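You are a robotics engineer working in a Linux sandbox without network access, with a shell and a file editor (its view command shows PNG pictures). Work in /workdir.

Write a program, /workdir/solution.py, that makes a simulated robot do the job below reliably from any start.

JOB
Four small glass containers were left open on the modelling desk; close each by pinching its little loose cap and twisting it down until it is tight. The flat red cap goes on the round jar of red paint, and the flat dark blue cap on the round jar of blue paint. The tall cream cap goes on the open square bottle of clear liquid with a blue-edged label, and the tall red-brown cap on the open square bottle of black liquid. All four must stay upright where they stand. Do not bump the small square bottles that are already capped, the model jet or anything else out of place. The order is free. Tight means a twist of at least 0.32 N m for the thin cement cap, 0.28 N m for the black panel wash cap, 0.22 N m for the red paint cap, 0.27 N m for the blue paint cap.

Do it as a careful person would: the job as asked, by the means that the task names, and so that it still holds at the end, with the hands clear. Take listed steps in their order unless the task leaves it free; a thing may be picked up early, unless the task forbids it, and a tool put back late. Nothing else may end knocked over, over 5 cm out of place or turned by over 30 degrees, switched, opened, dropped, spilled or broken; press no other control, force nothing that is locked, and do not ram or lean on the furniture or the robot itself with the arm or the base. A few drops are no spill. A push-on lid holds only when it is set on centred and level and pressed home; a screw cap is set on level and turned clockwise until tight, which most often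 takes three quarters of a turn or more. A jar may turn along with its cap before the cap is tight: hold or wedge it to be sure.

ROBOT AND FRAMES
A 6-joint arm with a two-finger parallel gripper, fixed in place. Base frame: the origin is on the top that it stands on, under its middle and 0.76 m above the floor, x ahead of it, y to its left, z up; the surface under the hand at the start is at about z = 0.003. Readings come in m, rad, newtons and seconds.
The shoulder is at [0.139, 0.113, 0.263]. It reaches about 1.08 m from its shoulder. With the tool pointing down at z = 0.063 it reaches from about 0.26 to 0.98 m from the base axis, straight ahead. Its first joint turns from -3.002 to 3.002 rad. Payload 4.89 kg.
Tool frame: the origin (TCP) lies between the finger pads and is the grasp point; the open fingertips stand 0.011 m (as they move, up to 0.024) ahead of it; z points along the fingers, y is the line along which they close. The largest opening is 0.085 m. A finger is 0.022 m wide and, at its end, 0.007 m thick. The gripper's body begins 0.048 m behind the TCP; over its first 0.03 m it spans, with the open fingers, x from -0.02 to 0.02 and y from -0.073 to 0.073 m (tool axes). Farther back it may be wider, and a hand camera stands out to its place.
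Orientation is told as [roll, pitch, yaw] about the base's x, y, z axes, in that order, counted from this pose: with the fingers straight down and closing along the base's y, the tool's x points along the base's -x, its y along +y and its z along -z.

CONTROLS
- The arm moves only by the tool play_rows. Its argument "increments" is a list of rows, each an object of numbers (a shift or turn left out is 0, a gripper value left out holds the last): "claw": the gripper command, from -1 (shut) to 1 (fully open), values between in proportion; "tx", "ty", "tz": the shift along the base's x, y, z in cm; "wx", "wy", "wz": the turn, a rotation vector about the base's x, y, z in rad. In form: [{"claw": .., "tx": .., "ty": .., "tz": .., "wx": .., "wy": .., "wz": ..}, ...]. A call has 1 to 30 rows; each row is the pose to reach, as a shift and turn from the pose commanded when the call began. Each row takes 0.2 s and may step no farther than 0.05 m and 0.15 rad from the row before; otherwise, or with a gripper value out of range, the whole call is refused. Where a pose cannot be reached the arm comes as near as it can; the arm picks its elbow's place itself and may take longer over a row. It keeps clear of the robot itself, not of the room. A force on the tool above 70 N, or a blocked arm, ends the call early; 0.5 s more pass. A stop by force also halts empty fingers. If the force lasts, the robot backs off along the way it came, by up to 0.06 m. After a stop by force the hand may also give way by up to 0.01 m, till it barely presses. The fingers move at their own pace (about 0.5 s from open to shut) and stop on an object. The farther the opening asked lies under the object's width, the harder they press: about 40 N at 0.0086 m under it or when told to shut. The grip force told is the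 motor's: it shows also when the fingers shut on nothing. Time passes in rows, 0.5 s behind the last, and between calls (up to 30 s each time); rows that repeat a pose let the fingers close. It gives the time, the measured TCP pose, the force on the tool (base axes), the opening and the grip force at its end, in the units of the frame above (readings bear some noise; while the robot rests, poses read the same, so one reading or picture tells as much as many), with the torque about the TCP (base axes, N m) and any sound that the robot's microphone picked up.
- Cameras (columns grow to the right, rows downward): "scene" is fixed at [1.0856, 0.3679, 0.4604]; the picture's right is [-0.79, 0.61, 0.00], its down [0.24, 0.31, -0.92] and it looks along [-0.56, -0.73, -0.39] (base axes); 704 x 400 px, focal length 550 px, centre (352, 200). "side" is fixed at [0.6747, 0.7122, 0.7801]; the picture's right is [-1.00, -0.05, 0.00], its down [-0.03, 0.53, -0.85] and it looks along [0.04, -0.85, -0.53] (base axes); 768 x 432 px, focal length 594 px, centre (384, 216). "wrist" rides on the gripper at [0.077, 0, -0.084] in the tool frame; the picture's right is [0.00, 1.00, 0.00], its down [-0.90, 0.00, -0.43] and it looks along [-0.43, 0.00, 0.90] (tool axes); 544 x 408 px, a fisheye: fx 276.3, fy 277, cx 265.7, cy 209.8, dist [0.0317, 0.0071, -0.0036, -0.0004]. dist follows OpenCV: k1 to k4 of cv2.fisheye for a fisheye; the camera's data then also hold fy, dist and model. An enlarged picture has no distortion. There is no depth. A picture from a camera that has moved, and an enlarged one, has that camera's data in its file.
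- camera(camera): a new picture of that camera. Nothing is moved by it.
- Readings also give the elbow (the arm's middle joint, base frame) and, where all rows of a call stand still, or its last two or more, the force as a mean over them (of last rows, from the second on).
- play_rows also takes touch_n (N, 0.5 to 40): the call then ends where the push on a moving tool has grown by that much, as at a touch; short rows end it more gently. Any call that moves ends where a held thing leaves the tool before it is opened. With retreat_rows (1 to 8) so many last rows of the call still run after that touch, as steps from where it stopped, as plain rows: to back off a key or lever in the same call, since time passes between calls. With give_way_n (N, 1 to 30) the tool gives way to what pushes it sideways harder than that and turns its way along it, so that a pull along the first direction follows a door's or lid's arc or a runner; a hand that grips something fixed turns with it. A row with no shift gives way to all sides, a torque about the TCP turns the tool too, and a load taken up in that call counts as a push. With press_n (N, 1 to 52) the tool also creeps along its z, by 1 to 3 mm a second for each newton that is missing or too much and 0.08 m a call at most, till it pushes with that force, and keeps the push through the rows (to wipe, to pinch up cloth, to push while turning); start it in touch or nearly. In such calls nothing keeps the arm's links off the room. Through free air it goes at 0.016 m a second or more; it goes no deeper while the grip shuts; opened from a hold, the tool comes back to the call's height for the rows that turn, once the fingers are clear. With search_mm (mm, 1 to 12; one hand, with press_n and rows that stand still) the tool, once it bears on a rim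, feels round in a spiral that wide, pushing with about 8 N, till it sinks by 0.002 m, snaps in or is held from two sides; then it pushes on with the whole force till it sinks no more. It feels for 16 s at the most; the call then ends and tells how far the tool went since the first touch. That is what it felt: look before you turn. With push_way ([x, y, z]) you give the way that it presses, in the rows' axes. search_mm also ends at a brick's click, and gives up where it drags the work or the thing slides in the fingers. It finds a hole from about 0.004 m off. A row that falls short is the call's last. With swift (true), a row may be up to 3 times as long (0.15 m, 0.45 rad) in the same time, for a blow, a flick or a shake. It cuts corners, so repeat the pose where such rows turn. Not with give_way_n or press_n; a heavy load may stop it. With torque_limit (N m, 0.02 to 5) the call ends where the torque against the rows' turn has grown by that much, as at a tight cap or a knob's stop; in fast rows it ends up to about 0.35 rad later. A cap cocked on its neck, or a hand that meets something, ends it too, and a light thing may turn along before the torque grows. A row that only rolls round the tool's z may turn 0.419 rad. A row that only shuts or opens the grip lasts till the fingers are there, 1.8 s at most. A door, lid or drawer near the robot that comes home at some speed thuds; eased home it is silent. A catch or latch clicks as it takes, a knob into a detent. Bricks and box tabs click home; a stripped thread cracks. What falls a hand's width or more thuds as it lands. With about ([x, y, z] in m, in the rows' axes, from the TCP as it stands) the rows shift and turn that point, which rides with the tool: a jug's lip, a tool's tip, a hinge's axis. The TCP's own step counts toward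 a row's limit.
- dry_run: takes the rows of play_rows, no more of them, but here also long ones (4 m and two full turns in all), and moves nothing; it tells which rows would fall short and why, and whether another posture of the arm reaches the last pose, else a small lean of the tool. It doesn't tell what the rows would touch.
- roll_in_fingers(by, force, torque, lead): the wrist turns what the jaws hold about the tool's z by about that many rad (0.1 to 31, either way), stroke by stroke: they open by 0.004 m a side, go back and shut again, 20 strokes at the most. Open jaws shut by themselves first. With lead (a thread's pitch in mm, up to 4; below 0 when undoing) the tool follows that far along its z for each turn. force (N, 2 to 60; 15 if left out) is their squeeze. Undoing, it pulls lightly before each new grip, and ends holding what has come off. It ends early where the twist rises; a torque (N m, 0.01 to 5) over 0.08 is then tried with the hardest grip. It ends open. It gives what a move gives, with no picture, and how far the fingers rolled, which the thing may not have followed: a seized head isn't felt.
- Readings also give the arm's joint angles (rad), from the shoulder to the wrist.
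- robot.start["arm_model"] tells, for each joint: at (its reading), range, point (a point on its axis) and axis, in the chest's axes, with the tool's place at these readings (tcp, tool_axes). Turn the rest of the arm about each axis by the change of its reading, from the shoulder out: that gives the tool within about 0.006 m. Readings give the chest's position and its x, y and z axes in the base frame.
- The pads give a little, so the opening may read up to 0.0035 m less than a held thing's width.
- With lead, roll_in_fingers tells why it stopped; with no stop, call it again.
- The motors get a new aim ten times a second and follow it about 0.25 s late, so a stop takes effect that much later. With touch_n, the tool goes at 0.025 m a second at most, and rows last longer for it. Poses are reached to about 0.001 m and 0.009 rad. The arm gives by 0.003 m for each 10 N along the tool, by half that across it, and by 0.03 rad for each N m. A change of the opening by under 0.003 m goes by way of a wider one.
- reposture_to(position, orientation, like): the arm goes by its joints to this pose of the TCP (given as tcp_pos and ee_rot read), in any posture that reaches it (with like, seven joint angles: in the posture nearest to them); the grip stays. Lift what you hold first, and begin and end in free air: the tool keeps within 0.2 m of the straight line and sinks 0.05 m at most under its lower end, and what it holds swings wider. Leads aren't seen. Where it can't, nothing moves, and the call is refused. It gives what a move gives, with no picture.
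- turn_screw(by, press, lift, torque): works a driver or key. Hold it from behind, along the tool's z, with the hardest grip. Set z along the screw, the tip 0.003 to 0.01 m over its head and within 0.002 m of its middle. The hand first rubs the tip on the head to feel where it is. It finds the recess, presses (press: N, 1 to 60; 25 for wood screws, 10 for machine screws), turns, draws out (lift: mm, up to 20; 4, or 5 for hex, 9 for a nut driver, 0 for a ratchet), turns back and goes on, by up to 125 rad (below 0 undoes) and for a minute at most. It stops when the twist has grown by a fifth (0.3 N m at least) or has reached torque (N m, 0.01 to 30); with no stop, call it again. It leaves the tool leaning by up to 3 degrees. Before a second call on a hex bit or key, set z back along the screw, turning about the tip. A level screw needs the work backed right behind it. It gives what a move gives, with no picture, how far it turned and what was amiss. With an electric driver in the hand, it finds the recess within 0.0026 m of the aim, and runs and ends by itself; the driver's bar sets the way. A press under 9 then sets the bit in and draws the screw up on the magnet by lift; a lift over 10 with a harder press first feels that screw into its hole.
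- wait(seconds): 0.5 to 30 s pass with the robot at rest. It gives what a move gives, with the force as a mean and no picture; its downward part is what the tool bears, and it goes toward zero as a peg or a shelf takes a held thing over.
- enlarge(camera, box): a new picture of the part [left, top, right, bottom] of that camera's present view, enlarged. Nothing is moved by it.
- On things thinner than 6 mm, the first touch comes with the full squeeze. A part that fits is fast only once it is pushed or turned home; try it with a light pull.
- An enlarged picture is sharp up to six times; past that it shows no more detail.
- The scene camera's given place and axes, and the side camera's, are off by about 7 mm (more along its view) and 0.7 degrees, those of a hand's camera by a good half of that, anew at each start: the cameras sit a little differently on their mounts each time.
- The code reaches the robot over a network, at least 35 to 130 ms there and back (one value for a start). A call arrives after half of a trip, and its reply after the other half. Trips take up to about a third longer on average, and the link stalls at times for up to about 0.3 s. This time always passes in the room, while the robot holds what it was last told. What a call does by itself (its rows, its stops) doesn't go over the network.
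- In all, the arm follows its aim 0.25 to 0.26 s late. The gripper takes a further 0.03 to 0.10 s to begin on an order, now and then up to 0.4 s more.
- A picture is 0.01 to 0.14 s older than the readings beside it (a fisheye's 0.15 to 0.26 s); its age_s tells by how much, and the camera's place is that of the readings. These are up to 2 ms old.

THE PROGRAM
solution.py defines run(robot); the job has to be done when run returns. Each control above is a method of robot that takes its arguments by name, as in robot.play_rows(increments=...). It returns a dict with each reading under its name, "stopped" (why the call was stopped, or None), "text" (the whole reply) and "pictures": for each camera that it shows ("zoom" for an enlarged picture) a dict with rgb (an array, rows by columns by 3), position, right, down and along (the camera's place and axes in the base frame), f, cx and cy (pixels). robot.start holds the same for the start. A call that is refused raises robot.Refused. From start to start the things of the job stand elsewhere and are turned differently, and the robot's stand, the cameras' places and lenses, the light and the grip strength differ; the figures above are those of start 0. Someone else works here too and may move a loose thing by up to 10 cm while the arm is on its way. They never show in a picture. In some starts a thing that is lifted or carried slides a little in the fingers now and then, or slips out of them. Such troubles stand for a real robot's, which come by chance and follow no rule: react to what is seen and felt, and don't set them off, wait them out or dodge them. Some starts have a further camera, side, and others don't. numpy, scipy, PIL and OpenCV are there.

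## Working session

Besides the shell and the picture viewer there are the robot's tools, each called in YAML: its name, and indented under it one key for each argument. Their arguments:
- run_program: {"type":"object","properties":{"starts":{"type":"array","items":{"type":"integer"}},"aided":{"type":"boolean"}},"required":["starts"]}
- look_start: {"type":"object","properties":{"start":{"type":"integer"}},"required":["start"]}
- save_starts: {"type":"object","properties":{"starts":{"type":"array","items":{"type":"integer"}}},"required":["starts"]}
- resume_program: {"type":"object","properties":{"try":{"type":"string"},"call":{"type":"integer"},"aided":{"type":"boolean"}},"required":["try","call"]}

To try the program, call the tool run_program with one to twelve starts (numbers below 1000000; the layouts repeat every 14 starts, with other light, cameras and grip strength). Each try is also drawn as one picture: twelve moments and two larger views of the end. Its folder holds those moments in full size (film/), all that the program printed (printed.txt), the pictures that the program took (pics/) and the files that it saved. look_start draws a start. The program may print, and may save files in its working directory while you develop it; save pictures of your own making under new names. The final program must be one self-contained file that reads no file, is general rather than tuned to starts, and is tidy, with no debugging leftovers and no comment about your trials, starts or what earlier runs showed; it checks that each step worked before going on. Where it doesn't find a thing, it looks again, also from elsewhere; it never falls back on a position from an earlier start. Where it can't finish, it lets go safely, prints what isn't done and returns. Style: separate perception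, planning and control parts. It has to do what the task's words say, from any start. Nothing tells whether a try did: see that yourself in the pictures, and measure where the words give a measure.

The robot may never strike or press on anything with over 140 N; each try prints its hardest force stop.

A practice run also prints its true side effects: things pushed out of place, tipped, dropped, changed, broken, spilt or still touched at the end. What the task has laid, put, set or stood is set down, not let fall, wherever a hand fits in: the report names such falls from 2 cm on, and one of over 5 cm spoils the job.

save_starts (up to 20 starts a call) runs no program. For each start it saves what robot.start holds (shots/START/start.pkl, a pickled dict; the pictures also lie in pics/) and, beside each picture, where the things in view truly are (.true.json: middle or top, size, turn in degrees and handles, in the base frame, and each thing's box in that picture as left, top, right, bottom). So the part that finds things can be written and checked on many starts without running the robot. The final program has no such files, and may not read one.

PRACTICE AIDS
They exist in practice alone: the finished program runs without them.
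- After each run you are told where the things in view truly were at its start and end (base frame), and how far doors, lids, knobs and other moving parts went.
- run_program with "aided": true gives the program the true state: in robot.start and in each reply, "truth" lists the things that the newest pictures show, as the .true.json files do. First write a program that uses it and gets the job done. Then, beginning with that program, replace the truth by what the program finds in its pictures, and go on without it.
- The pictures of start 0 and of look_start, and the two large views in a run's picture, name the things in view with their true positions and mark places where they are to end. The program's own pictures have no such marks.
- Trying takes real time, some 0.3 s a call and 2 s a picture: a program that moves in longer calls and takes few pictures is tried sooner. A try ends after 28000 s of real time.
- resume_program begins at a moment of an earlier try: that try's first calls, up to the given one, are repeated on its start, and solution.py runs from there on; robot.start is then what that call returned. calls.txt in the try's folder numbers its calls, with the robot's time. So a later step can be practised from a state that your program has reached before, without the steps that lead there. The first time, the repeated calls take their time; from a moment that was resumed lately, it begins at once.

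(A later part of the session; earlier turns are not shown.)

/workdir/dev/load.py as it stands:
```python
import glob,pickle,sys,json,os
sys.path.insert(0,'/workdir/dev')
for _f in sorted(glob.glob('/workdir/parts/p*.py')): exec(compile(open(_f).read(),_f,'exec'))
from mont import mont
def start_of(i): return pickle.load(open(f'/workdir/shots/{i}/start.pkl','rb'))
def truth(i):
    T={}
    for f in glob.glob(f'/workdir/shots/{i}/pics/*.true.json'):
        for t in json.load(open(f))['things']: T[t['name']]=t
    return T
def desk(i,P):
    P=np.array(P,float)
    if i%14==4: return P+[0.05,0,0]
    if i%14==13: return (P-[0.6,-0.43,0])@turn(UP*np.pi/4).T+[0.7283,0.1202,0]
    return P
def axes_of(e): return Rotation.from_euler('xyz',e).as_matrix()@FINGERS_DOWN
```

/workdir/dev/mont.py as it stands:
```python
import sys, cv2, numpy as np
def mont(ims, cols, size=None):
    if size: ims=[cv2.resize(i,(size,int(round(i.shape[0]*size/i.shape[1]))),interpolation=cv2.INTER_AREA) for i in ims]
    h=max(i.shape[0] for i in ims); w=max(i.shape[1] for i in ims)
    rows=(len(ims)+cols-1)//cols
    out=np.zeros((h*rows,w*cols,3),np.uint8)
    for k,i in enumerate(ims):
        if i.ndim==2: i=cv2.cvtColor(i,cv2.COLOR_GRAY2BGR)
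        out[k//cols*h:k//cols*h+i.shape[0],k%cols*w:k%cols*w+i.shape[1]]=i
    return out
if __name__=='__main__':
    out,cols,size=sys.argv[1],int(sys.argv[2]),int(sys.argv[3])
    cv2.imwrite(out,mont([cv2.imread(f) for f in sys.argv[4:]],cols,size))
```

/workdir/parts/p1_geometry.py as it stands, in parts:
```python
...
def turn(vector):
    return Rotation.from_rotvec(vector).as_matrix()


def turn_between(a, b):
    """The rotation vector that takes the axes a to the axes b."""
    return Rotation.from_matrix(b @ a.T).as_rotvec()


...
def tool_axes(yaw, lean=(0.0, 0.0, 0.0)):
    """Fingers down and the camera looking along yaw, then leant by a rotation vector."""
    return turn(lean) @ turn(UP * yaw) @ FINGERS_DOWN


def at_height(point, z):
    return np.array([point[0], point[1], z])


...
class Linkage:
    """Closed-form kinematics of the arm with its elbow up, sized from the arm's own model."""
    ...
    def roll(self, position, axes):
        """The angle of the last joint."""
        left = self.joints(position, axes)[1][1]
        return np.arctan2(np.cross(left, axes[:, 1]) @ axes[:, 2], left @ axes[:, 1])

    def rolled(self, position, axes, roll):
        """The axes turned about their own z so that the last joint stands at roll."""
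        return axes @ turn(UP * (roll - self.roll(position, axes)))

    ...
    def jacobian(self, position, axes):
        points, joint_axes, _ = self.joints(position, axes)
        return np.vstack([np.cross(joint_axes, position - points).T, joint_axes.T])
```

```bash
cd /workdir && grep -v "stop None" runs/008_start2/printed.txt | cut -c1-260; cat > dev/flexfit.py <<'E'
exec(open('/workdir/dev/load.py').read())
np.set_printoptions(precision=2,suppress=True,linewidth=160)
D=pickle.load(open('runs/008_start2/flex.pkl','rb')); L=Linkage(start_of(2))
A=[];b=[];meta=[]
for seq in D:
    s0=seq[0][1]; J=L.jacobian(s0['p'],s0['R']); print('at',s0['p'])
    for cmd,s in seq[1:]:
        d=np.r_[s['p']-s0['p'],turn_between(s0['R'],s['R'])]-cmd; W=np.r_[s['F'],s['T']]
        tau=J.T@W
        print('  d',d*1000,'F',s['F'],'T',s['T'],'dq',np.linalg.solve(J,d)*1000,'tau',tau)
        A.append(np.c_[J*tau,np.r_[W[:3],0,0,0]]*np.r_[1,1,1,.15,.15,.15][:,None]); b.append(d*np.r_[1,1,1,.15,.15,.15])
A=np.vstack(A);b=np.concatenate(b)
for cols in ([0,1,2,3,4],[0,1,2,3,4,6]):
    c=np.linalg.lstsq(A[:,cols],b,rcond=None)[0]; print(1/c,(A[:,cols]@c-b).reshape(-1,6).std(0)*1000)
E
python dev/flexfit.py
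```

```text
touch t 11.2 p [0.5, 0.0304, 0.0243] rot [-0.005, 0.0, 1.576] F [0.4, -0.1, 0.4] T [-0.03, 0.01, 0.01] w 0.0161 ff 0.1 q6 -1.817 stop stopped in row 6: the force on the tool changed by as much as was asked; the commanded pose now lies on the row's line, as far
step t 24.1 p [0.4983, 0.0294, 0.0243] rot [0.002, 0.003, 1.573] F [-0.7, 0.2, 0.8] T [0.0, -0.02, -0.01] w 0.0151 ff 0.0 q6 -1.813 stop stopped in row 6: the force on the tool passed its limit at 70 N (the readings are from after the stop); the commanded pose
touch t 34.0 p [0.7414, -0.0153, 0.0293] rot [-0.005, 0.0, 0.004] F [0.4, 0.4, 0.6] T [0.03, 0.0, 0.0] w 0.0158 ff 0.1 q6 -0.222 stop stopped in row 5: the force on the tool changed by as much as was asked; the commanded pose now lies on the row's line, as far
touch t 61.7 p [0.8015, -0.2798, 0.0291] rot [-0.003, 0.0, 1.571] F [0.2, -0.8, 0.8] T [-0.03, 0.02, -0.02] w 0.0155 ff 0.0 q6 -2.101 stop stopped in row 5: the force on the tool changed by as much as was asked; the commanded pose now lies on the row's line, a
step t 79.2 p [0.8006, -0.2796, 0.0292] rot [0.0, 0.0, 1.571] F [-0.2, -0.4, 1.3] T [0.04, 0.0, 0.02] w 0.0153 ff 0.1 q6 -2.101 stop stopped in row 4: the held thing left the tool; the commanded pose is now the measured one []
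touch t 90.6 p [0.9343, -0.131, 0.0271] rot [-0.003, -0.002, -0.997] F [-0.6, 0.5, 1.9] T [-0.01, 0.01, 0.02] w 0.0153 ff 0.0 q6 0.698 stop stopped in row 6: the force on the tool changed by as much as was asked; the commanded pose now lies on the row's line, 
step t 108.2 p [0.935, -0.1308, 0.0273] rot [-0.003, -0.002, -0.998] F [-0.9, 0.1, 0.4] T [0.01, -0.05, -0.02] w 0.0156 ff 0.0 q6 0.698 stop stopped in row 4: the held thing left the tool; the commanded pose is now the measured one []
touch t 118.7 p [0.6893, -0.4499, 0.0274] rot [-0.004, -0.005, -0.007] F [0.7, 0.1, 0.8] T [0.0, 0.03, 0.01] w 0.0156 ff 0.0 q6 -0.787 stop stopped in row 6: the force on the tool changed by as much as was asked; the commanded pose now lies on the row's line, 
step t 136.2 p [0.6889, -0.4496, 0.0274] rot [0.0, -0.003, -0.007] F [-0.5, 0.6, 0.5] T [-0.02, 0.04, 0.0] w 0.0154 ff 0.0 q6 -0.789 stop stopped in row 5: the held thing left the tool; the commanded pose is now the measured one []
at [0.5  0.03 0.02]
  d [ 0.3   0.    7.9  -0.01  1.    0.  ] F [-4.1  0.2 21.5] T [ 0.01  0.28 -0.05] dq [  0.31 -24.41  -1.71  27.09  -0.25   0.31] tau [ 0.16 -7.8  -2.02 -0.93 -0.24  0.05]
  d [ 0.5   0.   15.8  -0.01  3.   -2.  ] F [-8.   1.7 39.9] T [0.03 0.35 0.2 ] dq [  0.71 -48.98  -3.81  55.7   -0.74   2.71] tau [  1.19 -14.48  -3.48  -1.72  -0.1   -0.2 ]
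  d [-1.2   0.   15.7  -0.04 12.   -3.  ] F [-11.7   3.4  44.1] T [0.12 0.4  0.15] dq [  1.01 -50.93  -5.16  67.72  -2.93   3.99] tau [  2.   -15.22  -1.88  -1.1    0.16  -0.15]
  d [-1.1  -1.9  15.7  -3.04 11.99 -3.02] F [-13.7  -5.6  42.5] T [0.03 0.47 0.12] dq [ -1.66 -50.68  -5.21  66.8   -5.83   1.33] tau [ -1.94 -14.55  -1.61  -0.95  -2.18  -0.12]
  d [ 2.4  -2.   15.8  -2.    0.99 -3.  ] F [-3.5 -4.9 48.5] T [0.06 0.34 0.19] dq [ -2.   -46.83  -7.48  54.79  -2.19   0.99] tau [ -1.86 -19.51  -9.04  -4.02  -1.36  -0.19]
at [ 0.74 -0.02  0.03]
  d [ 0.    0.3   7.7   0.01 -2.    0.  ] F [-3.9 -0.1 18.2] T [ 0.    0.12 -0.02] dq [  0.28 -13.83   1.34  10.55   0.44   0.28] tau [ -0.15 -11.16  -4.51  -0.79  -0.28   0.02]
  d [ 0.3  0.1 15.6  1.   0.  -2. ] F [-11.7   0.8  33.8] T [ 0.09  0.29 -0.04] dq [ -0.11 -26.65  -1.83  28.71   0.97   1.89] tau [  0.33 -19.58  -5.87  -0.28  -0.44   0.04]
  d [-0.1 -0.1 15.6 -0.   0.  -2. ] F [-10.3   0.8  33.7] T [ 0.07  0.27 -0.08] dq [ -0.18 -27.26  -0.43  27.7   -0.     1.82] tau [  0.31 -19.86  -6.58  -0.63  -0.38   0.08]
  d [ 0.1  -1.6  15.5  -4.   -0.01 -2.  ] F [-10.7  -0.7  34.6] T [-0.06  0.24 -0.05] dq [ -0.89 -26.59  -1.15  26.86  -3.9    1.11] tau [ -0.69 -20.5   -6.93  -0.76  -0.88   0.05]
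  d [  3.9   -1.6   15.6   -4.97 -11.01  -2.03] F [ 4.6 -2.3 29.4] T [-0.03  0.11 -0.03] dq [ -0.18 -23.02  -5.04  16.24  -2.47   1.84] tau [ -1.53 -20.72 -13.27  -4.05  -0.39   0.03]
  d [ 4.    1.2  15.5   8.03 -8.98 -1.96] F [-1.   4.9 32.3] T [ 0.27  0.17 -0.06] dq [ -0.49 -22.74  -7.15  22.86   9.78   1.48] tau [  3.26 -20.89 -10.48  -2.52   1.29   0.06]
  d [ 2.    0.   15.5   0.01 -5.   -2.  ] F [-3.3  1.2 31.4] T [0.06 0.19 0.  ] dq [  0.25 -24.8   -3.5   23.43   1.09   2.25] tau [  0.77 -19.98  -9.41  -2.11   0.09  -0.  ]
  d [ 1.9  -0.4   7.7   3.02 -6.99 -1.99] F [ 2.9  1.6 16.2] T [ 0.07  0.06 -0.04] dq [ -1.59 -11.93  -1.16   6.92   4.46   0.41] tau [  1.09 -11.34  -7.16  -2.15   0.57   0.04]
  d [-0.3  0.6  0.  -0.  -0.  -1. ] F [-0.5  0.   0.4] T [0.02 0.01 0.01] dq [ 0.78 -0.51  1.08 -0.57 -0.    1.78] tau [ 0.   -0.14  0.13  0.09 -0.01 -0.01]
at [ 0.8  -0.28  0.03]
  d [-0.2  0.   7.8  0.  -4.  -0. ] F [-1.5  2.7 15.5] T [0.06 0.08 0.02] dq [ -0.76 -13.1    4.52   5.13   2.03  -0.75] tau [  1.6  -11.38  -5.23  -0.82   0.4   -0.02]
  d [ 0.4 -0.1 15.6  0.   0.   0. ] F [-5.3  5.  30. ] T [ 0.11  0.32 -0.01] dq [  0.15 -21.67  -2.65  24.32  -0.     0.15] tau [  2.22 -21.44  -9.08  -0.97   0.34   0.01]
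  d [-0.9 -0.5 15.7 -0.   8.   0. ] F [-8.2  4.7 30.3] T [ 0.16  0.42 -0.05] dq [  0.12 -21.26  -5.99  34.14  -4.05   0.11] tau [  1.14 -21.01  -8.01  -0.32  -0.09   0.05]
  d [-0.5  -2.5  15.7  -3.   10.   -0.02] F [-10.    1.   30.5] T [0.13 0.48 0.03] dq [ -0.71 -18.57 -11.73  37.39  -7.65  -0.72] tau [ -2.02 -21.21  -8.2   -0.38  -1.14  -0.03]
  d [ 2.3  -2.3  15.8  -4.   -6.    0.01] F [-2.3  1.1 30. ] T [0.09 0.14 0.01] dq [ -0.92 -19.09  -6.46  18.35  -0.41  -0.94] tau [  0.18 -22.67 -11.36  -2.24  -0.03  -0.01]
  d [ 2.3   1.3  15.8   4.   -6.   -0.01] F [-2.  11.5 31.2] T [ 0.24  0.09 -0.04] dq [  0.92 -20.93  -3.84  21.62   6.49   0.94] tau [  7.93 -22.4   -9.52  -1.12   2.33   0.04]
  d [ 0.8 -1.  15.7 -2.  -1.   0. ] F [-3.9  3.  30.5] T [ 0.13  0.27 -0.02] dq [ -0.21 -20.92  -3.97  23.01  -1.22  -0.21] tau [  1.11 -22.38 -10.36  -1.59   0.13   0.02]
  d [ 0.4 -1.   7.8 -2.  -2.   0. ] F [-0.1  0.9 14.7] T [ 0.08  0.07 -0.02] dq [ -0.62 -10.65  -0.86   8.77  -0.71  -0.63] tau [  0.62 -11.25  -5.87  -1.25   0.21   0.02]
at [ 0.93 -0.13  0.03]
  d [ 1.2   0.1   8.2   1.68  1.09 -0.  ] F [-6.1  1.6 14.8] T [0.06 0.21 0.04] dq [  0.16  -5.01 -12.08  18.62   1.28   0.16] tau [  0.64 -11.23  -4.42   0.27  -0.08  -0.04]
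  d [ 1.3  0.2 16.2  0.   0.   0. ] F [-7.2  3.  28.8] T [ 0.1   0.42 -0.04] dq [  0.66 -15.79 -10.73  26.52   0.     0.66] tau [  1.64 -22.91 -10.25  -0.57   0.13   0.04]
  d [-0.1   0.6  16.   -2.67  7.8   0.99] F [-15.2   4.2  31.4] T [ 0.06  0.5  -0.01] dq [  1.97 -15.15 -13.32  35.14  -4.85   0.98] tau [  1.67 -23.23  -8.45   1.17  -0.23   0.01]
  d [-0.1  -1.3  16.   -4.89  7.56  0.98] F [-12.3  -1.4  28.5] T [-0.04  0.48  0.06] dq [  0.46 -14.51 -14.4   34.69  -6.9   -0.52] tau [ -2.77 -21.79  -8.77   0.34  -1.41  -0.06]
  d [ 3.   -2.2  16.   -2.57 -5.23  0.01] F [ 0.5 -2.5 26.4] T [0.09 0.23 0.03] dq [ -1.14 -12.25 -16.03  22.52  -0.91  -1.15] tau [ -2.09 -23.12 -12.63  -2.69  -0.55  -0.03]
  d [ 2.7   1.4  15.9   3.26 -5.04  1.01] F [-5.2  5.8 29.3] T [ 0.19  0.22 -0.02] dq [  1.17 -14.49 -11.6   22.24   4.6    0.15] tau [  4.37 -23.77 -11.05  -1.04   1.06   0.02]
  d [ 1.5   0.1  16.1  -1.09  1.68 -0.  ] F [-9.   3.8 30.4] T [0.07 0.4  0.01] dq [  1.04 -13.68 -15.2   30.17  -1.53   1.04] tau [  2.16 -23.87 -10.31  -0.28   0.16  -0.01]
  d [ 1.4   0.    8.1   0.59  2.77 -0.  ] F [-7.   1.9 16.8] T [ 0.02  0.21 -0.01] dq [  0.54  -2.9  -16.55  22.27  -0.25   0.54] tau [  0.74 -12.77  -5.02   0.28  -0.12   0.01]
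at [ 0.69 -0.45  0.03]
  d [ 0.1  -0.3   7.8   3.02  2.98  0.01] F [-4.5  4.7 15.8] T [ 0.18  0.19 -0.01] dq [-0.18 -9.83 -5.63 19.7  -0.   -0.19] tau [  0.93 -10.23  -3.14   0.22   0.01   0.01]
  d [ 0.   -0.9  15.6   5.02  2.96  0.02] F [-9.3  7.8 31.1] T [0.39 0.28 0.02] dq [ -1.28 -20.67  -8.2   34.53   1.42  -1.29] tau [  0.76 -20.34  -6.57   0.23  -0.21  -0.02]
  d [-2.   -1.   15.6   7.03  4.95  0.02] F [-14.4   8.1  34.4] T [0.43 0.31 0.02] dq [ -3.25 -22.89  -4.43  35.8    1.43  -3.26] tau [ -1.34 -21.91  -6.07   0.86  -1.03  -0.02]
  d [-1.9  -2.6  15.6   2.03  4.99  0.  ] F [-15.1   4.4  34. ] T [0.36 0.31 0.03] dq [ -3.51 -21.72  -5.75  32.41  -2.1   -3.53] tau [ -3.97 -22.16  -6.98   0.33  -1.83  -0.03]
  d [ 1.9 -2.4 15.7  0.   0.   0. ] F [-1.1  2.3 29.7] T [0.29 0.29 0.  ] dq [ -0.43 -17.7  -12.96  30.66   0.    -0.43] tau [  0.95 -21.62 -10.7   -2.03   0.2   -0.  ]
  d [ 1.9   0.6  15.5  12.   -0.08  0.06] F [-1.9 11.6 32.4] T [ 0.45  0.28 -0.03] dq [ -0.37 -18.85 -12.65  40.     8.48  -0.37] tau [  6.42 -21.87  -8.26  -0.46   1.76   0.03]
  d [ 0.   -1.2  15.6  10.02  2.93  0.03] F [-8.8  9.6 34.1] T [0.37 0.31 0.  ] dq [ -2.69 -19.48 -11.87  40.55   4.96  -2.69] tau [  2.1  -22.4   -7.36   0.15   0.15   0.  ]
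  d [ 0.   -0.8   7.7   5.02  2.96  0.02] F [-5.8  4.2 17.8] T [ 0.14  0.2  -0.01] dq [-1.19 -8.93 -7.67 22.26  1.42 -1.2 ] tau [  0.03 -11.64  -3.72   0.13  -0.33   0.01]
[13898.08   792.31  -586.94   156.74   239.91] [1.62 0.74 2.69 0.77 1.07 0.17]
[-7426.73  5219.36  1440.59  -498.25   635.8   3181.25] [0.92 0.62 0.7  0.71 0.88 0.18]
```

```bash
cd /workdir && cat > dev/flexfit.py <<'E'
exec(open('/workdir/dev/load.py').read())
np.set_printoptions(precision=3,suppress=True,linewidth=160)
D=pickle.load(open('runs/008_start2/flex.pkl','rb')); L=Linkage(start_of(2))
A=[];b=[];w=np.r_[1,1,1,.15,.15,.15]
for seq in D:
    s0=seq[0][1]; J=L.jacobian(s0['p'],s0['R'])
    for cmd,s in seq[1:]:
        d=np.r_[s['p']-s0['p'],turn_between(s0['R'],s['R'])]-cmd; W=np.r_[s['F'],s['T']]
        tau=J.T@W; Jt=J*tau
        A.append(np.c_[Jt[:,:3].sum(1),Jt[:,3:].sum(1),np.r_[W[:2],0,0,0,0],np.r_[0,0,W[2],0,0,0],np.r_[0,0,0,W[3:]]]*w[:,None]); b.append(d*w)
A=np.vstack(A);b=np.concatenate(b)
for cols in ([0,1,2,3,4],[0,1,3]):
    c=np.linalg.lstsq(A[:,cols],b,rcond=None)[0]; print(c*1000,1/c,(A[:,cols]@c-b).reshape(-1,6).std(0)*1000)
    for p in ([0.5,0.03,0.03],[0.74,-0.02,0.03],[0.93,-0.13,0.03]):
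        J=L.jacobian(np.array(p),FINGERS_DOWN); print(p,(J@np.diag([c[0]]*3+[c[1]]*3)@J.T)[:,2]*1000)
E
python dev/flexfit.py
```

```text
[ 0.271  0.531  0.161  0.318 28.3  ] [3683.911 1884.5   6199.739 3143.913   35.336] [0.642 0.484 0.677 0.259 0.294 0.351]
[0.5, 0.03, 0.03] [ 0.075 -0.018  0.067 -0.054 -0.223  0.   ]
[0.74, -0.02, 0.03] [ 0.105 -0.024  0.162 -0.075 -0.324  0.   ]
[0.93, -0.13, 0.03] [ 0.11  -0.034  0.27  -0.123 -0.398  0.   ]
[0.153 1.585 0.378] [6519.021  630.934 2643.549] [0.907 0.576 1.141 0.55  0.63  0.174]
[0.5, 0.03, 0.03] [ 0.073 -0.018  0.051 -0.061 -0.251  0.   ]
[0.74, -0.02, 0.03] [ 0.09  -0.021  0.104 -0.071 -0.309  0.   ]
[0.93, -0.13, 0.03] [ 0.092 -0.029  0.166 -0.108 -0.347  0.   ]
```

```bash
cd /workdir
cat > parts/p7_arm.py <<'E'


# ======================================================================================
# Control: the arm, the fingers and the hand's camera
# ======================================================================================

JOINT_GIVE = np.array([0.27, 0.27, 0.27, 0.53, 0.53, 0.53]) * 1e-3
TOOL_GIVE = 0.32e-3


class Arm:
    """Drives the robot in absolute poses and keeps its latest readings."""

    def __init__(self, robot):
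        self.robot = robot
        self.linkage = Linkage(robot.start)
        self.opening = FULL_OPENING
        self._read(robot.start)

    def _read(self, reply):
        self.position = np.array(reply["tcp_pos"], float)
        self.axes = Rotation.from_euler("xyz", reply["ee_rot"]).as_matrix() @ FINGERS_DOWN
        self.force = np.array(reply["force"], float)
        self.width = reply["width"]
        self.roll = reply["joint angles"][-1]
        return reply.get("stopped")

    def _play(self, steps, rest=1, **options):
        """Plays rows of (shift, turn), the last one repeated, and tells why they stopped, if they did."""
        claw = float(np.clip(2 * self.opening / FULL_OPENING - 1, -1, 1))
        rows = [dict(zip(("tx", "ty", "tz", "wx", "wy", "wz"), map(float, np.r_[100 * step[:3], step[3:]])), claw=claw)
                for step in list(steps) + [steps[-1]] * rest]
        return self._read(self.robot.play_rows(increments=rows, **options))

    def _ramp(self, step, count, **options):
        return self._play(np.linspace(0, 1, count + 1)[1:, None] * step, **options)

    def _error(self, position, axes):
        return np.r_[position - self.position, turn_between(self.axes, axes)]

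    def follow(self, poses, **options):
        """Goes through poses that lie no more than a row apart."""
        calls = -(-len(poses) // 18)
        for part in np.array_split(np.arange(len(poses)), calls):
            stopped = self._play([self._error(*poses[k]) for k in part], **options)
            if stopped:
                return stopped
        return None

    def move(self, position, axes=None, pace=0.03, **options):
        """Goes straight to a pose, by no more than pace in a row."""
        error = self._error(position, self.axes if axes is None else axes)
        count = int(max(np.linalg.norm(error[:3]) / pace, np.linalg.norm(error[3:]) / 0.12)) + 1
        return self.follow([(self.position + share * error[:3], turn(share * error[3:]) @ self.axes)
                            for share in np.linspace(0, 1, count + 1)[1:]], **options)

    def settle(self, position, axes):
        """Takes out what is left of the error in the pose."""
        for _ in range(4):
            error = self._error(position, axes)
            if np.linalg.norm(error[:2]) < 0.0004 and abs(error[2]) < 0.001 and np.linalg.norm(error[3:]) < 0.007:
                break
            self.move(self.position + 0.8 * error[:3], turn(0.8 * error[3:]) @ self.axes)

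    def set_opening(self, opening):
        self.opening = opening
        self._play([np.zeros(6)])

    def roll_to(self, roll):
        """Turns the free hand about its own axis."""
        angle = roll - self.roll
        return self._ramp(np.r_[0, 0, 0, angle * self.axes[:, 2]], int(abs(angle) / 0.35) + 1)

    def _flex(self):
        """How far the tool gives for each newton that pushes it up."""
        jacobian = self.linkage.jacobian(self.position, self.axes)
        return jacobian @ (JOINT_GIVE * jacobian[2]) + np.r_[TOOL_GIVE * UP, 0, 0, 0]

    def press(self, force):
        """Bears straight down with this force, leaning against the arm's flex so that nothing is dragged."""
        for _ in range(6):
            missing = force - self.force[2]
            if abs(missing) < 1.5 and np.linalg.norm(self.force[:2]) < 2.5:
                break
            step = -self._flex() * (missing * 0.85 if missing > 10 else missing)
            step[:2] += 0.18e-3 * self.force[:2]
            if self._ramp(step, int(abs(missing) / 8) + 1, rest=3):
                break
        return self.force[2]

    def relieve(self):
        """Takes the load off whatever the tool bears on."""
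        for _ in range(3):
            if self.force[2] < 3:
                break
            self._ramp(self._flex() * self.force[2], int(self.force[2] / 12) + 1, rest=2)

    def twist(self, angle, pace, sink, torque):
        """Turns clockwise while sinking; tells whether the torque grew by as much before the turn was done."""
        stopped = self._ramp(np.r_[-sink * UP, -angle * UP], min(int(angle / pace) + 1, 28), rest=2, torque_limit=torque)
        return stopped
E
cat > dev/aid.py <<'E'
import pickle
_play0=Arm._play
def _play(s,steps,rest=1,**o):
    r=_play0(s,steps,rest,**o)
    import inspect
    who=[f.function for f in inspect.stack()[1:4] if not f.function.startswith('_')][0]
    if r or who not in ('follow',) or o: print(who,'p',(s.position*1000).round(1),'tilt',(s.axes[:2,2]*1000).round(),'roll',round(np.degrees(s.roll),1),'F',s.force,'w',s.width,(r or '')[:60])
    return r
Arm._play=_play
def truth_of(robot,*names,cams=('side',),show=True):
    out={}
    for c in cams:
        for t in robot.camera(camera=c).get('truth',[]): out[t['name']]=t
    if show: print('     ',*[f"{n}: {out[n]['centre']} y{out[n].get('yaw')} t{out[n].get('tilt')}" for n in names if n in out])
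    return out
E
cat > dev/e8.py <<'E'
def run(robot):
    a=Arm(robot); L=a.linkage
    def go(p,roll):
        p=np.array(p,float)
        a.move(at_height(a.position,0.2)); a.move(at_height(p,0.2)); a.roll_to(roll)
        A=L.rolled(p,FINGERS_DOWN,roll); a.move(p,A); a.settle(p,A); return A
    def roll_of(p,yaw): return L.roll(np.array(p,float),tool_axes(yaw))
    N=('black panel wash','black panel wash cap')
    a.set_opening(0.042)
    cap=np.array([0.87,-0.12,0.07]); A=go(cap,roll_of(cap,np.radians(-60)))
    a.move(at_height(cap,0.034),A,pace=0.01,touch_n=5); a.settle(at_height(cap,0.034),A); a.set_opening(0); truth_of(robot,*N)
    for off in ([0.004,0],[0,0.003],[-0.002,0],[0,0]):
        c=np.array(truth_of(robot,*N)[N[0]]['centre']); p=at_height(c+np.r_[off,0],0.09)
        if a.position[2]<0.06: A=go(p,-2.8)
        a.move(p,A); a.settle(p,A)
        a.move(at_height(p,0.068),A,pace=0.003,touch_n=4); truth_of(robot,*N)
        if off!=[0,0]: a.move(at_height(a.position,0.09),A,pace=0.01)
    a.press(18)
    for k in range(11):
        r=a.twist(0.5,0.15,0.0003,0.08); truth_of(robot,*N)
        if r: break
E
cat parts/p0* parts/p1* parts/p7* dev/aid.py dev/e8.py > solution.py
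```

```text
(no output)
```

run_program:
  starts: [2]
  aided: true

```text
start 2: the program ran to its end; ended at 76 s after 67 calls; force stops 0; side effects: black wash/cap is still touched; picture: runs/009_start2/film.png
truly, at the start (base frame, m): black panel wash middle [0.735, -0.45, 0.028], turned -29.0 degrees; thin cement middle [0.831, -0.459, 0.028], turned 71.0 degrees; red paint jar middle [0.782, -0.384, 0.024], turned 73.0 degrees; blue paint jar middle [0.89, -0.33, 0.024], turned 180.0 degrees; grey panel wash middle [0.6, -0.43, 0.028], turned -150.0 degrees; port wing middle [0.567, -0.087, 0.072], turned -138.0 degrees; cockpit canopy middle [0.64, -0.044, 0.012], turned 172.0 degrees; missile pylon middle [0.72, -0.105, 0.031], turned -136.0 degrees; red paint cap middle [0.8, -0.04, 0.012], turned 180.0 degrees; port wheel middle [0.613, -0.144, 0.035], turned -150.0 degrees; desk lamp shade middle [0.395, -0.19, 0.283], turned to 0.0 degrees (shut 0.0, open 45.0); model jet middle [0.686, -0.159, 0.075], turned -150.0 degrees; port tailplane middle [0.519, -0.177, 0.061], turned to 0.0 degrees (shut 0.0, open 16.0); work mat middle [0.679, -0.148, 0.004], turned 180.0 degrees; turntable plate middle [0.697, -0.162, 0.02], turned to -0.0 degrees (shut 0.0, open 360.0); paint turntable middle [0.697, -0.162, 0.009], turned -180.0 degrees
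truly, at the end (base frame, m): black panel wash middle [0.735, -0.45, 0.028], turned -31.0 degrees; thin cement middle [0.831, -0.459, 0.028], turned 71.0 degrees; red paint jar middle [0.782, -0.384, 0.024], turned 73.0 degrees; blue paint jar middle [0.89, -0.33, 0.024], turned 180.0 degrees; grey panel wash middle [0.6, -0.43, 0.028], turned -150.0 degrees; black panel wash cap middle [0.735, -0.45, 0.059], turned 42.0 degrees; decal softener cap middle [0.78, -0.53, 0.053], turned -180.0 degrees; thin cement cap middle [0.711, -0.52, 0.013], turned -180.0 degrees; decal softener middle [0.78, -0.53, 0.025], turned 180.0 degrees; quick cement cap middle [0.65, -0.53, 0.053], turned -180.0 degrees; quick cement middle [0.65, -0.53, 0.025], turned 180.0 degrees; grey panel wash cap middle [0.6, -0.43, 0.056], turned -150.0 degrees; lacquer thinner cap middle [0.85, -0.526, 0.103], turned -180.0 degrees; lacquer thinner middle [0.85, -0.526, 0.05], turned 180.0 degrees; mixing cup middle [0.895, -0.423, 0.028], turned 180.0 degrees; starboard wing middle [0.69, -0.298, 0.072], turned 18.0 degrees
truly, parts that move: desk lamp shade turns from 0 (shut) to 45 (open) degrees: 0 at the start, 0 to 0 on the way, 0 at the end; port tailplane turns from 0 (shut) to 16 (open) degrees: 0 at the start, 0 to 0 on the way, 0 at the end; turntable plate turns from 0 (shut) to 360 (open) degrees: -0 at the start, -0 to -0 on the way, -0 at the end
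69 stopped in row 6: the force on the tool changed by as much a
      black panel wash: [0.735, -0.45, 0.028] y-29.0 t0 black panel wash cap: [0.735, -0.45, 0.062] y-3.0 t0
press p [ 734.9 -449.4   77.9] tilt [4. 0.] roll -160.5 F [ 1.1  1.1 12.9] w 0.0269 
press p [ 734.9 -449.4   77.9] tilt [4. 0.] roll -160.5 F [-0.9  1.  18.5] w 0.0269 
twist p [ 734.9 -449.6   77.6] tilt [ 5. -0.] roll -132.2 F [-0.7  1.6 18.4] w 0.0269 
      black panel wash: [0.735, -0.45, 0.028] y-29.0 t0 black panel wash cap: [0.735, -0.45, 0.062] y-32.0 t0
twist p [ 735.2 -449.6   77.3] tilt [4. 0.] roll -103.6 F [-1.2  0.3 18.3] w 0.0269 
      black panel wash: [0.735, -0.45, 0.028] y-30.0 t0 black panel wash cap: [0.735, -0.45, 0.061] y-60.0 t0
twist p [ 734.7 -449.8   76.9] tilt [10.  0.] roll -74.8 F [ 1.   0.3 17.9] w 0.0269 
      black panel wash: [0.735, -0.45, 0.028] y-30.0 t0 black panel wash cap: [0.735, -0.45, 0.061] y-89.0 t0
twist p [ 734.8 -449.6   76.6] tilt [10. -7.] roll -46.0 F [-0.6 -1.6 19.9] w 0.0269 
      black panel wash: [0.735, -0.45, 0.028] y-30.0 t0 black panel wash cap: [0.735, -0.45, 0.061] y-118.0 t0
twist p [ 735.1 -449.1   76.2] tilt [ 9. -5.] roll -17.4 F [-0.9 -1.8 18.8] w 0.0269 
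      black panel wash: [0.735, -0.45, 0.028] y-30.0 t0 black panel wash cap: [0.735, -0.45, 0.06] y-146.0 t0
twist p [ 735.1 -448.9   75.9] tilt [  8. -14.] roll 11.2 F [ 0.9 -0.1 18.6] w 0.0269 
      black panel wash: [0.735, -0.45, 0.028] y-30.0 t0 black panel wash cap: [0.735, -0.45, 0.06] y-175.0 t0
twist p [ 735.3 -449.2   75.5] tilt [  2. -16.] roll 40.2 F [ 0.   1.4 20.1] w 0.0269 
      black panel wash: [0.735, -0.45, 0.028] y-30.0 t0 black panel wash cap: [0.735, -0.45, 0.06] y156.0 t0
twist p [ 735.3 -449.3   75.2] tilt [ -0. -14.] roll 68.6 F [ 0.7  0.6 18. ] w 0.0269 
      black panel wash: [0.735, -0.45, 0.028] y-30.0 t0 black panel wash cap: [0.735, -0.45, 0.059] y128.0 t0
twist p [ 735.3 -449.5   74.9] tilt [ -7. -11.] roll 97.4 F [ 0.2 -0.1 17. ] w 0.0269 
      black panel wash: [0.735, -0.45, 0.028] y-30.0 t0 black panel wash cap: [0.735, -0.45, 0.059] y99.0 t0
twist p [ 735.4 -449.7   74.6] tilt [-8. -5.] roll 126.1 F [-0.2  1.4 19.8] w 0.0269 
      black panel wash: [0.735, -0.45, 0.028] y-30.0 t0 black panel wash cap: [0.735, -0.45, 0.059] y70.0 t0
twist p [ 735.4 -449.6   74.2] tilt [-7.  2.] roll 154.6 F [ 0.1  0.8 17.6] w 0.0269 
      black panel wash: [0.735, -0.45, 0.028] y-31.0 t0 black panel wash cap: [0.735, -0.45, 0.059] y42.0 t0
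```

```bash
cd /workdir && head -40 runs/009_start2/printed.txt | cut -c1-200; tail -30 runs/009_start2/calls.txt | cut -c1-150 | tail -3
```

```text
set_opening p [609.9 160.  295.6] tilt [0. 0.] roll 2.7 F [-0.1  0.9  0.1] w 0.0421 
roll_to p [ 869.6 -117.6  198.7] tilt [-2. -1.] roll 42.3 F [-0.2  0.6  0.5] w 0.0421 
follow p [ 870.7 -120.8   34.3] tilt [-2. -1.] roll 42.0 F [-0.7 -0.2 -0.5] w 0.0421 
set_opening p [ 869.6 -119.6   33.9] tilt [2. 4.] roll 42.0 F [ 0.1 -0.7 -0.1] w 0.0269 
      black panel wash: [0.735, -0.45, 0.028] y-29.0 t0 black panel wash cap: [0.87, -0.12, 0.018] y180.0 t1
      black panel wash: [0.735, -0.45, 0.028] y-29.0 t0 black panel wash cap: [0.87, -0.12, 0.018] y180.0 t0
roll_to p [ 738.  -450.8  200.2] tilt [-0.  5.] roll -160.1 F [ 0.4  0.2 -0.8] w 0.0269 
follow p [ 738.9 -449.7   81.7] tilt [-1.  3.] roll -160.8 F [-0.5  0.2  1.2] w 0.0269 stopped in row 6: the force on the tool changed by as much a
      black panel wash: [0.735, -0.45, 0.028] y-29.0 t0 black panel wash cap: [0.739, -0.45, 0.066] y-3.0 t0
      black panel wash: [0.735, -0.45, 0.028] y-29.0 t0 black panel wash cap: [0.739, -0.45, 0.075] y-3.0 t1
follow p [ 735.6 -446.6   81.9] tilt [ 1. -5.] roll -160.6 F [-0.7 -0.3  0.4] w 0.0269 stopped in row 5: the force on the tool changed by as much a
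      black panel wash: [0.735, -0.45, 0.028] y-29.0 t0 black panel wash cap: [0.736, -0.446, 0.066] y-3.0 t0
      black panel wash: [0.735, -0.45, 0.028] y-29.0 t0 black panel wash cap: [0.736, -0.447, 0.073] y-3.0 t1
follow p [ 732.9 -449.6   82. ] tilt [-0. -4.] roll -160.4 F [-0.3 -0.9 -0.5] w 0.0269 stopped in row 5: the force on the tool changed by as much a
      black panel wash: [0.735, -0.45, 0.028] y-29.0 t0 black panel wash cap: [0.733, -0.45, 0.066] y-3.0 t0
      black panel wash: [0.735, -0.45, 0.028] y-29.0 t0 black panel wash cap: [0.733, -0.45, 0.073] y-3.0 t0
follow p [ 735.1 -449.7   78.1] tilt [0. 6.] roll -160.6 F [-0.3  0.6  0.5] w 0.0269 stopped in row 6: the force on the tool changed by as much a
      black panel wash: [0.735, -0.45, 0.028] y-29.0 t0 black panel wash cap: [0.735, -0.45, 0.062] y-3.0 t0
press p [ 734.9 -449.4   77.9] tilt [4. 0.] roll -160.5 F [ 1.1  1.1 12.9] w 0.0269 
press p [ 734.9 -449.4   77.9] tilt [4. 0.] roll -160.5 F [-0.9  1.  18.5] w 0.0269 
twist p [ 734.9 -449.6   77.6] tilt [ 5. -0.] roll -132.2 F [-0.7  1.6 18.4] w 0.0269 
      black panel wash: [0.735, -0.45, 0.028] y-29.0 t0 black panel wash cap: [0.735, -0.45, 0.062] y-32.0 t0
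twist p [ 735.2 -449.6   77.3] tilt [4. 0.] roll -103.6 F [-1.2  0.3 18.3] w 0.0269 
      black panel wash: [0.735, -0.45, 0.028] y-30.0 t0 black panel wash cap: [0.735, -0.45, 0.061] y-60.0 t0
twist p [ 734.7 -449.8   76.9] tilt [10.  0.] roll -74.8 F [ 1.   0.3 17.9] w 0.0269 
      black panel wash: [0.735, -0.45, 0.028] y-30.0 t0 black panel wash cap: [0.735, -0.45, 0.061] y-89.0 t0
twist p [ 734.8 -449.6   76.6] tilt [10. -7.] roll -46.0 F [-0.6 -1.6 19.9] w 0.0269 
      black panel wash: [0.735, -0.45, 0.028] y-30.0 t0 black panel wash cap: [0.735, -0.45, 0.061] y-118.0 t0
twist p [ 735.1 -449.1   76.2] tilt [ 9. -5.] roll -17.4 F [-0.9 -1.8 18.8] w 0.0269 
      black panel wash: [0.735, -0.45, 0.028] y-30.0 t0 black panel wash cap: [0.735, -0.45, 0.06] y-146.0 t0
twist p [ 735.1 -448.9   75.9] tilt [  8. -14.] roll 11.2 F [ 0.9 -0.1 18.6] w 0.0269 
      black panel wash: [0.735, -0.45, 0.028] y-30.0 t0 black panel wash cap: [0.735, -0.45, 0.06] y-175.0 t0
twist p [ 735.3 -449.2   75.5] tilt [  2. -16.] roll 40.2 F [ 0.   1.4 20.1] w 0.0269 
      black panel wash: [0.735, -0.45, 0.028] y-30.0 t0 black panel wash cap: [0.735, -0.45, 0.06] y156.0 t0
twist p [ 735.3 -449.3   75.2] tilt [ -0. -14.] roll 68.6 F [ 0.7  0.6 18. ] w 0.0269 
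      black panel wash: [0.735, -0.45, 0.028] y-30.0 t0 black panel wash cap: [0.735, -0.45, 0.059] y128.0 t0
twist p [ 735.3 -449.5   74.9] tilt [ -7. -11.] roll 97.4 F [ 0.2 -0.1 17. ] w 0.0269 
      black panel wash: [0.735, -0.45, 0.028] y-30.0 t0 black panel wash cap: [0.735, -0.45, 0.059] y99.0 t0
twist p [ 735.4 -449.7   74.6] tilt [-8. -5.] roll 126.1 F [-0.2  1.4 19.8] w 0.0269 
      black panel wash: [0.735, -0.45, 0.028] y-30.0 t0 black panel wash cap: [0.735, -0.45, 0.059] y70.0 t0
65 73.6 s camera
66 75.4 s play_rows
67 75.6 s camera
```

```bash
cd /workdir && cat > dev/e9.py <<'E'
def run(robot):
    robot.start.setdefault('arm_model',pickle.load(open('/workdir/shots/2/start.pkl','rb'))['arm_model']) if 'arm_model' not in robot.start else None
    print(list(robot.start))
    a=Arm(robot); L=a.linkage; a.opening=0
    N=('black panel wash','black panel wash cap')
    def regrip():
        a.relieve(); a.set_opening(0.035); a.roll_to(-2.0); a.set_opening(0)
    regrip(); a.press(18)
    for k in range(9):
        r=a.twist(0.5,0.15,0.0003,0.08); truth_of(robot,*N)
        if r: break
    for lim in (0.12,0.16,0.2,0.24):
        a.press(33); r=a.twist(0.3,0.04,0.0,lim); print(lim); truth_of(robot,*N)
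        if not r: break
    a.relieve(); a.set_opening(0.035); a.roll_to(-1.0); c=np.array(truth_of(robot,*N)[N[1]]['centre'])
    A=L.rolled(a.position,FINGERS_DOWN,-1.0); p=at_height(c,0.10)
    a.move(p,A,pace=0.01); a.set_opening(0.012); a.settle(p,A); a.move(at_height(p,0.088),A,pace=0.003,touch_n=3)
    for lim in (0.2,0.26,0.3,0.34,0.38,0.42):
        a.press(62); r=a.twist(0.3,0.04,0.0,lim); print(lim); truth_of(robot,*N)
        if not r: break
    a.relieve(); a.move(at_height(a.position,0.15))
E
cat parts/p0* parts/p1* parts/p7* dev/aid.py dev/e9.py > solution.py; grep -n play_rows runs/009_start2/calls.txt | tail -1
```

```text
66:66 75.4 s play_rows
```

resume_program:
  try: "009_start2"
  call: 66
  aided: true

```text
start 2: the program ran to its end; ended at 192 s after 92 calls; force stops 0; side effects: none; picture: runs/010_start2/film.png
truly, at the start (base frame, m): black panel wash middle [0.735, -0.45, 0.028], turned -29.0 degrees; thin cement middle [0.831, -0.459, 0.028], turned 71.0 degrees; red paint jar middle [0.782, -0.384, 0.024], turned 73.0 degrees; blue paint jar middle [0.89, -0.33, 0.024], turned 180.0 degrees; grey panel wash middle [0.6, -0.43, 0.028], turned -150.0 degrees; port wing middle [0.567, -0.087, 0.072], turned -138.0 degrees; cockpit canopy middle [0.64, -0.044, 0.012], turned 172.0 degrees; missile pylon middle [0.72, -0.105, 0.031], turned -136.0 degrees; red paint cap middle [0.8, -0.04, 0.012], turned 180.0 degrees; port wheel middle [0.613, -0.144, 0.035], turned -150.0 degrees; desk lamp shade middle [0.395, -0.19, 0.283], turned to 0.0 degrees (shut 0.0, open 45.0); model jet middle [0.686, -0.159, 0.075], turned -150.0 degrees; port tailplane middle [0.519, -0.177, 0.061], turned to 0.0 degrees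 (shut 0.0, open 16.0); work mat middle [0.679, -0.148, 0.004], turned 180.0 degrees; turntable plate middle [0.697, -0.162, 0.02], turned to -0.0 degrees (shut 0.0, open 360.0); paint turntable middle [0.697, -0.162, 0.009], turned -180.0 degrees
truly, at the end (base frame, m): black panel wash middle [0.734, -0.448, 0.028], turned -25.0 degrees; thin cement middle [0.831, -0.459, 0.028], turned 71.0 degrees; red paint jar middle [0.782, -0.384, 0.024], turned 73.0 degrees; blue paint jar middle [0.89, -0.33, 0.024], turned 180.0 degrees; grey panel wash middle [0.6, -0.43, 0.028], turned -150.0 degrees; black panel wash cap middle [0.734, -0.448, 0.056], turned -174.0 degrees; decal softener cap middle [0.78, -0.53, 0.053], turned -180.0 degrees; lacquer thinner cap middle [0.85, -0.526, 0.103], turned -180.0 degrees; quick cement cap middle [0.65, -0.53, 0.053], turned -180.0 degrees; thin cement cap middle [0.711, -0.52, 0.013], turned -180.0 degrees; decal softener middle [0.78, -0.53, 0.025], turned 180.0 degrees; grey panel wash cap middle [0.6, -0.43, 0.056], turned -150.0 degrees; lacquer thinner middle [0.85, -0.526, 0.05], turned 180.0 degrees; quick cement middle [0.65, -0.53, 0.025], turned 180.0 degrees; airbrush cleaner cap middle [0.902, -0.526, 0.103], turned -180.0 degrees; starboard wing middle [0.69, -0.298, 0.072], turned 18.0 degrees
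truly, parts that move: desk lamp shade turns from 0 (shut) to 45 (open) degrees: 0 at the start, 0 to 0 on the way, 0 at the end; port tailplane turns from 0 (shut) to 16 (open) degrees: 0 at the start, 0 to 0 on the way, 0 at the end; turntable plate turns from 0 (shut) to 360 (open) degrees: -0 at the start, -0 to -0 on the way, -0 at the end
 [-2.2  3.1 51.7] w 0.0128 
press p [ 737.7 -450.5   92.6] tilt [  7. -13.] roll -55.9 F [-2.7  3.9 59.6] w 0.013 
press p [ 737.7 -449.9   92.5] tilt [  8. -24.] roll -55.7 F [-2.3  0.5 63.4] w 0.0137 
twist p [ 737.9 -450.7   93.2] tilt [  9. -21.] roll -55.1 F [-1.1  0.6  9.1] w 0.0111 stopped in row 2: the torque grew by the amount asked; the c
0.3
      black panel wash: [0.735, -0.449, 0.028] y-26.0 t0 black panel wash cap: [0.735, -0.449, 0.056] y-170.0 t0
press p [ 738.3 -450.1   92.4] tilt [  5. -25.] roll -55.0 F [-3.8  2.5 52.6] w 0.0129 
press p [ 738.1 -450.1   92.4] tilt [  8. -22.] roll -55.1 F [ 0.6  1.9 57.9] w 0.0133 
press p [ 738.2 -449.9   92.3] tilt [  7. -24.] roll -55.0 F [-2.3  1.8 63.2] w 0.0134 
press p [ 738.1 -449.7   92.2] tilt [  9. -29.] roll -55.0 F [ 0.3  0.3 64.2] w 0.0142 
press p [ 738.1 -450.    92.3] tilt [  9. -24.] roll -55.1 F [-0.2  1.7 60.3] w 0.0137 
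press p [ 738.  -449.7   92.3] tilt [  9. -28.] roll -55.0 F [ 0.5 -0.2 61.7] w 0.0138 
twist p [ 738.4 -450.3   93.3] tilt [  5. -25.] roll -54.1 F [-1.2  1.5 10.4] w 0.0108 stopped in row 2: the torque grew by the amount asked; the c
0.34
      black panel wash: [0.735, -0.448, 0.028] y-26.0 t0 black panel wash cap: [0.735, -0.448, 0.056] y-172.0 t0
press p [ 738.4 -449.8   92.5] tilt [  8. -29.] roll -54.1 F [-0.5  1.9 49.5] w 0.0131 
press p [ 738.6 -449.5   92.3] tilt [  2. -30.] roll -54.0 F [-5.   2.5 61.7] w 0.0142 
press p [ 738.4 -449.6   92.3] tilt [  8. -29.] roll -54.1 F [ 0.8  1.4 61.9] w 0.0142 
twist p [ 738.8 -449.7   93. ] tilt [  8. -32.] roll -52.7 F [-0.8  0.5 12.2] w 0.0112 stopped in row 3: the torque grew by the amount asked; the c
0.38
      black panel wash: [0.734, -0.448, 0.028] y-25.0 t0 black panel wash cap: [0.734, -0.448, 0.056] y-173.0 t0
press p [ 739.  -448.9   92.2] tilt [  8. -32.] roll -52.7 F [-0.6  2.7 50.5] w 0.0133 
press p [ 739.1 -448.8   92. ] tilt [  2. -33.] roll -52.6 F [-0.6  2.6 58.8] w 0.0137 
press p [ 739.  -448.5   91.9] tilt [  4. -36.] roll -52.6 F [ 0.   2.5 62.7] w 0.0144 
press p [ 739.  -448.6   91.9] tilt [  4. -36.] roll -52.6 F [ 0.7  1.2 61.4] w 0.0144 
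twist p [ 739.2 -448.7   93.2] tilt [  8. -36.] roll -51.8 F [-0.6  0.8 13.1] w 0.0112 stopped in row 3: the torque grew by the amount asked; the c
0.42
      black panel wash: [0.734, -0.447, 0.028] y-25.0 t0 black panel wash cap: [0.734, -0.447, 0.056] y-174.0 t0
relieve p [ 740.  -449.1   97.7] tilt [  6. -36.] roll -51.7 F [-0.9 -1.3 -0.7] w 0.0112
```

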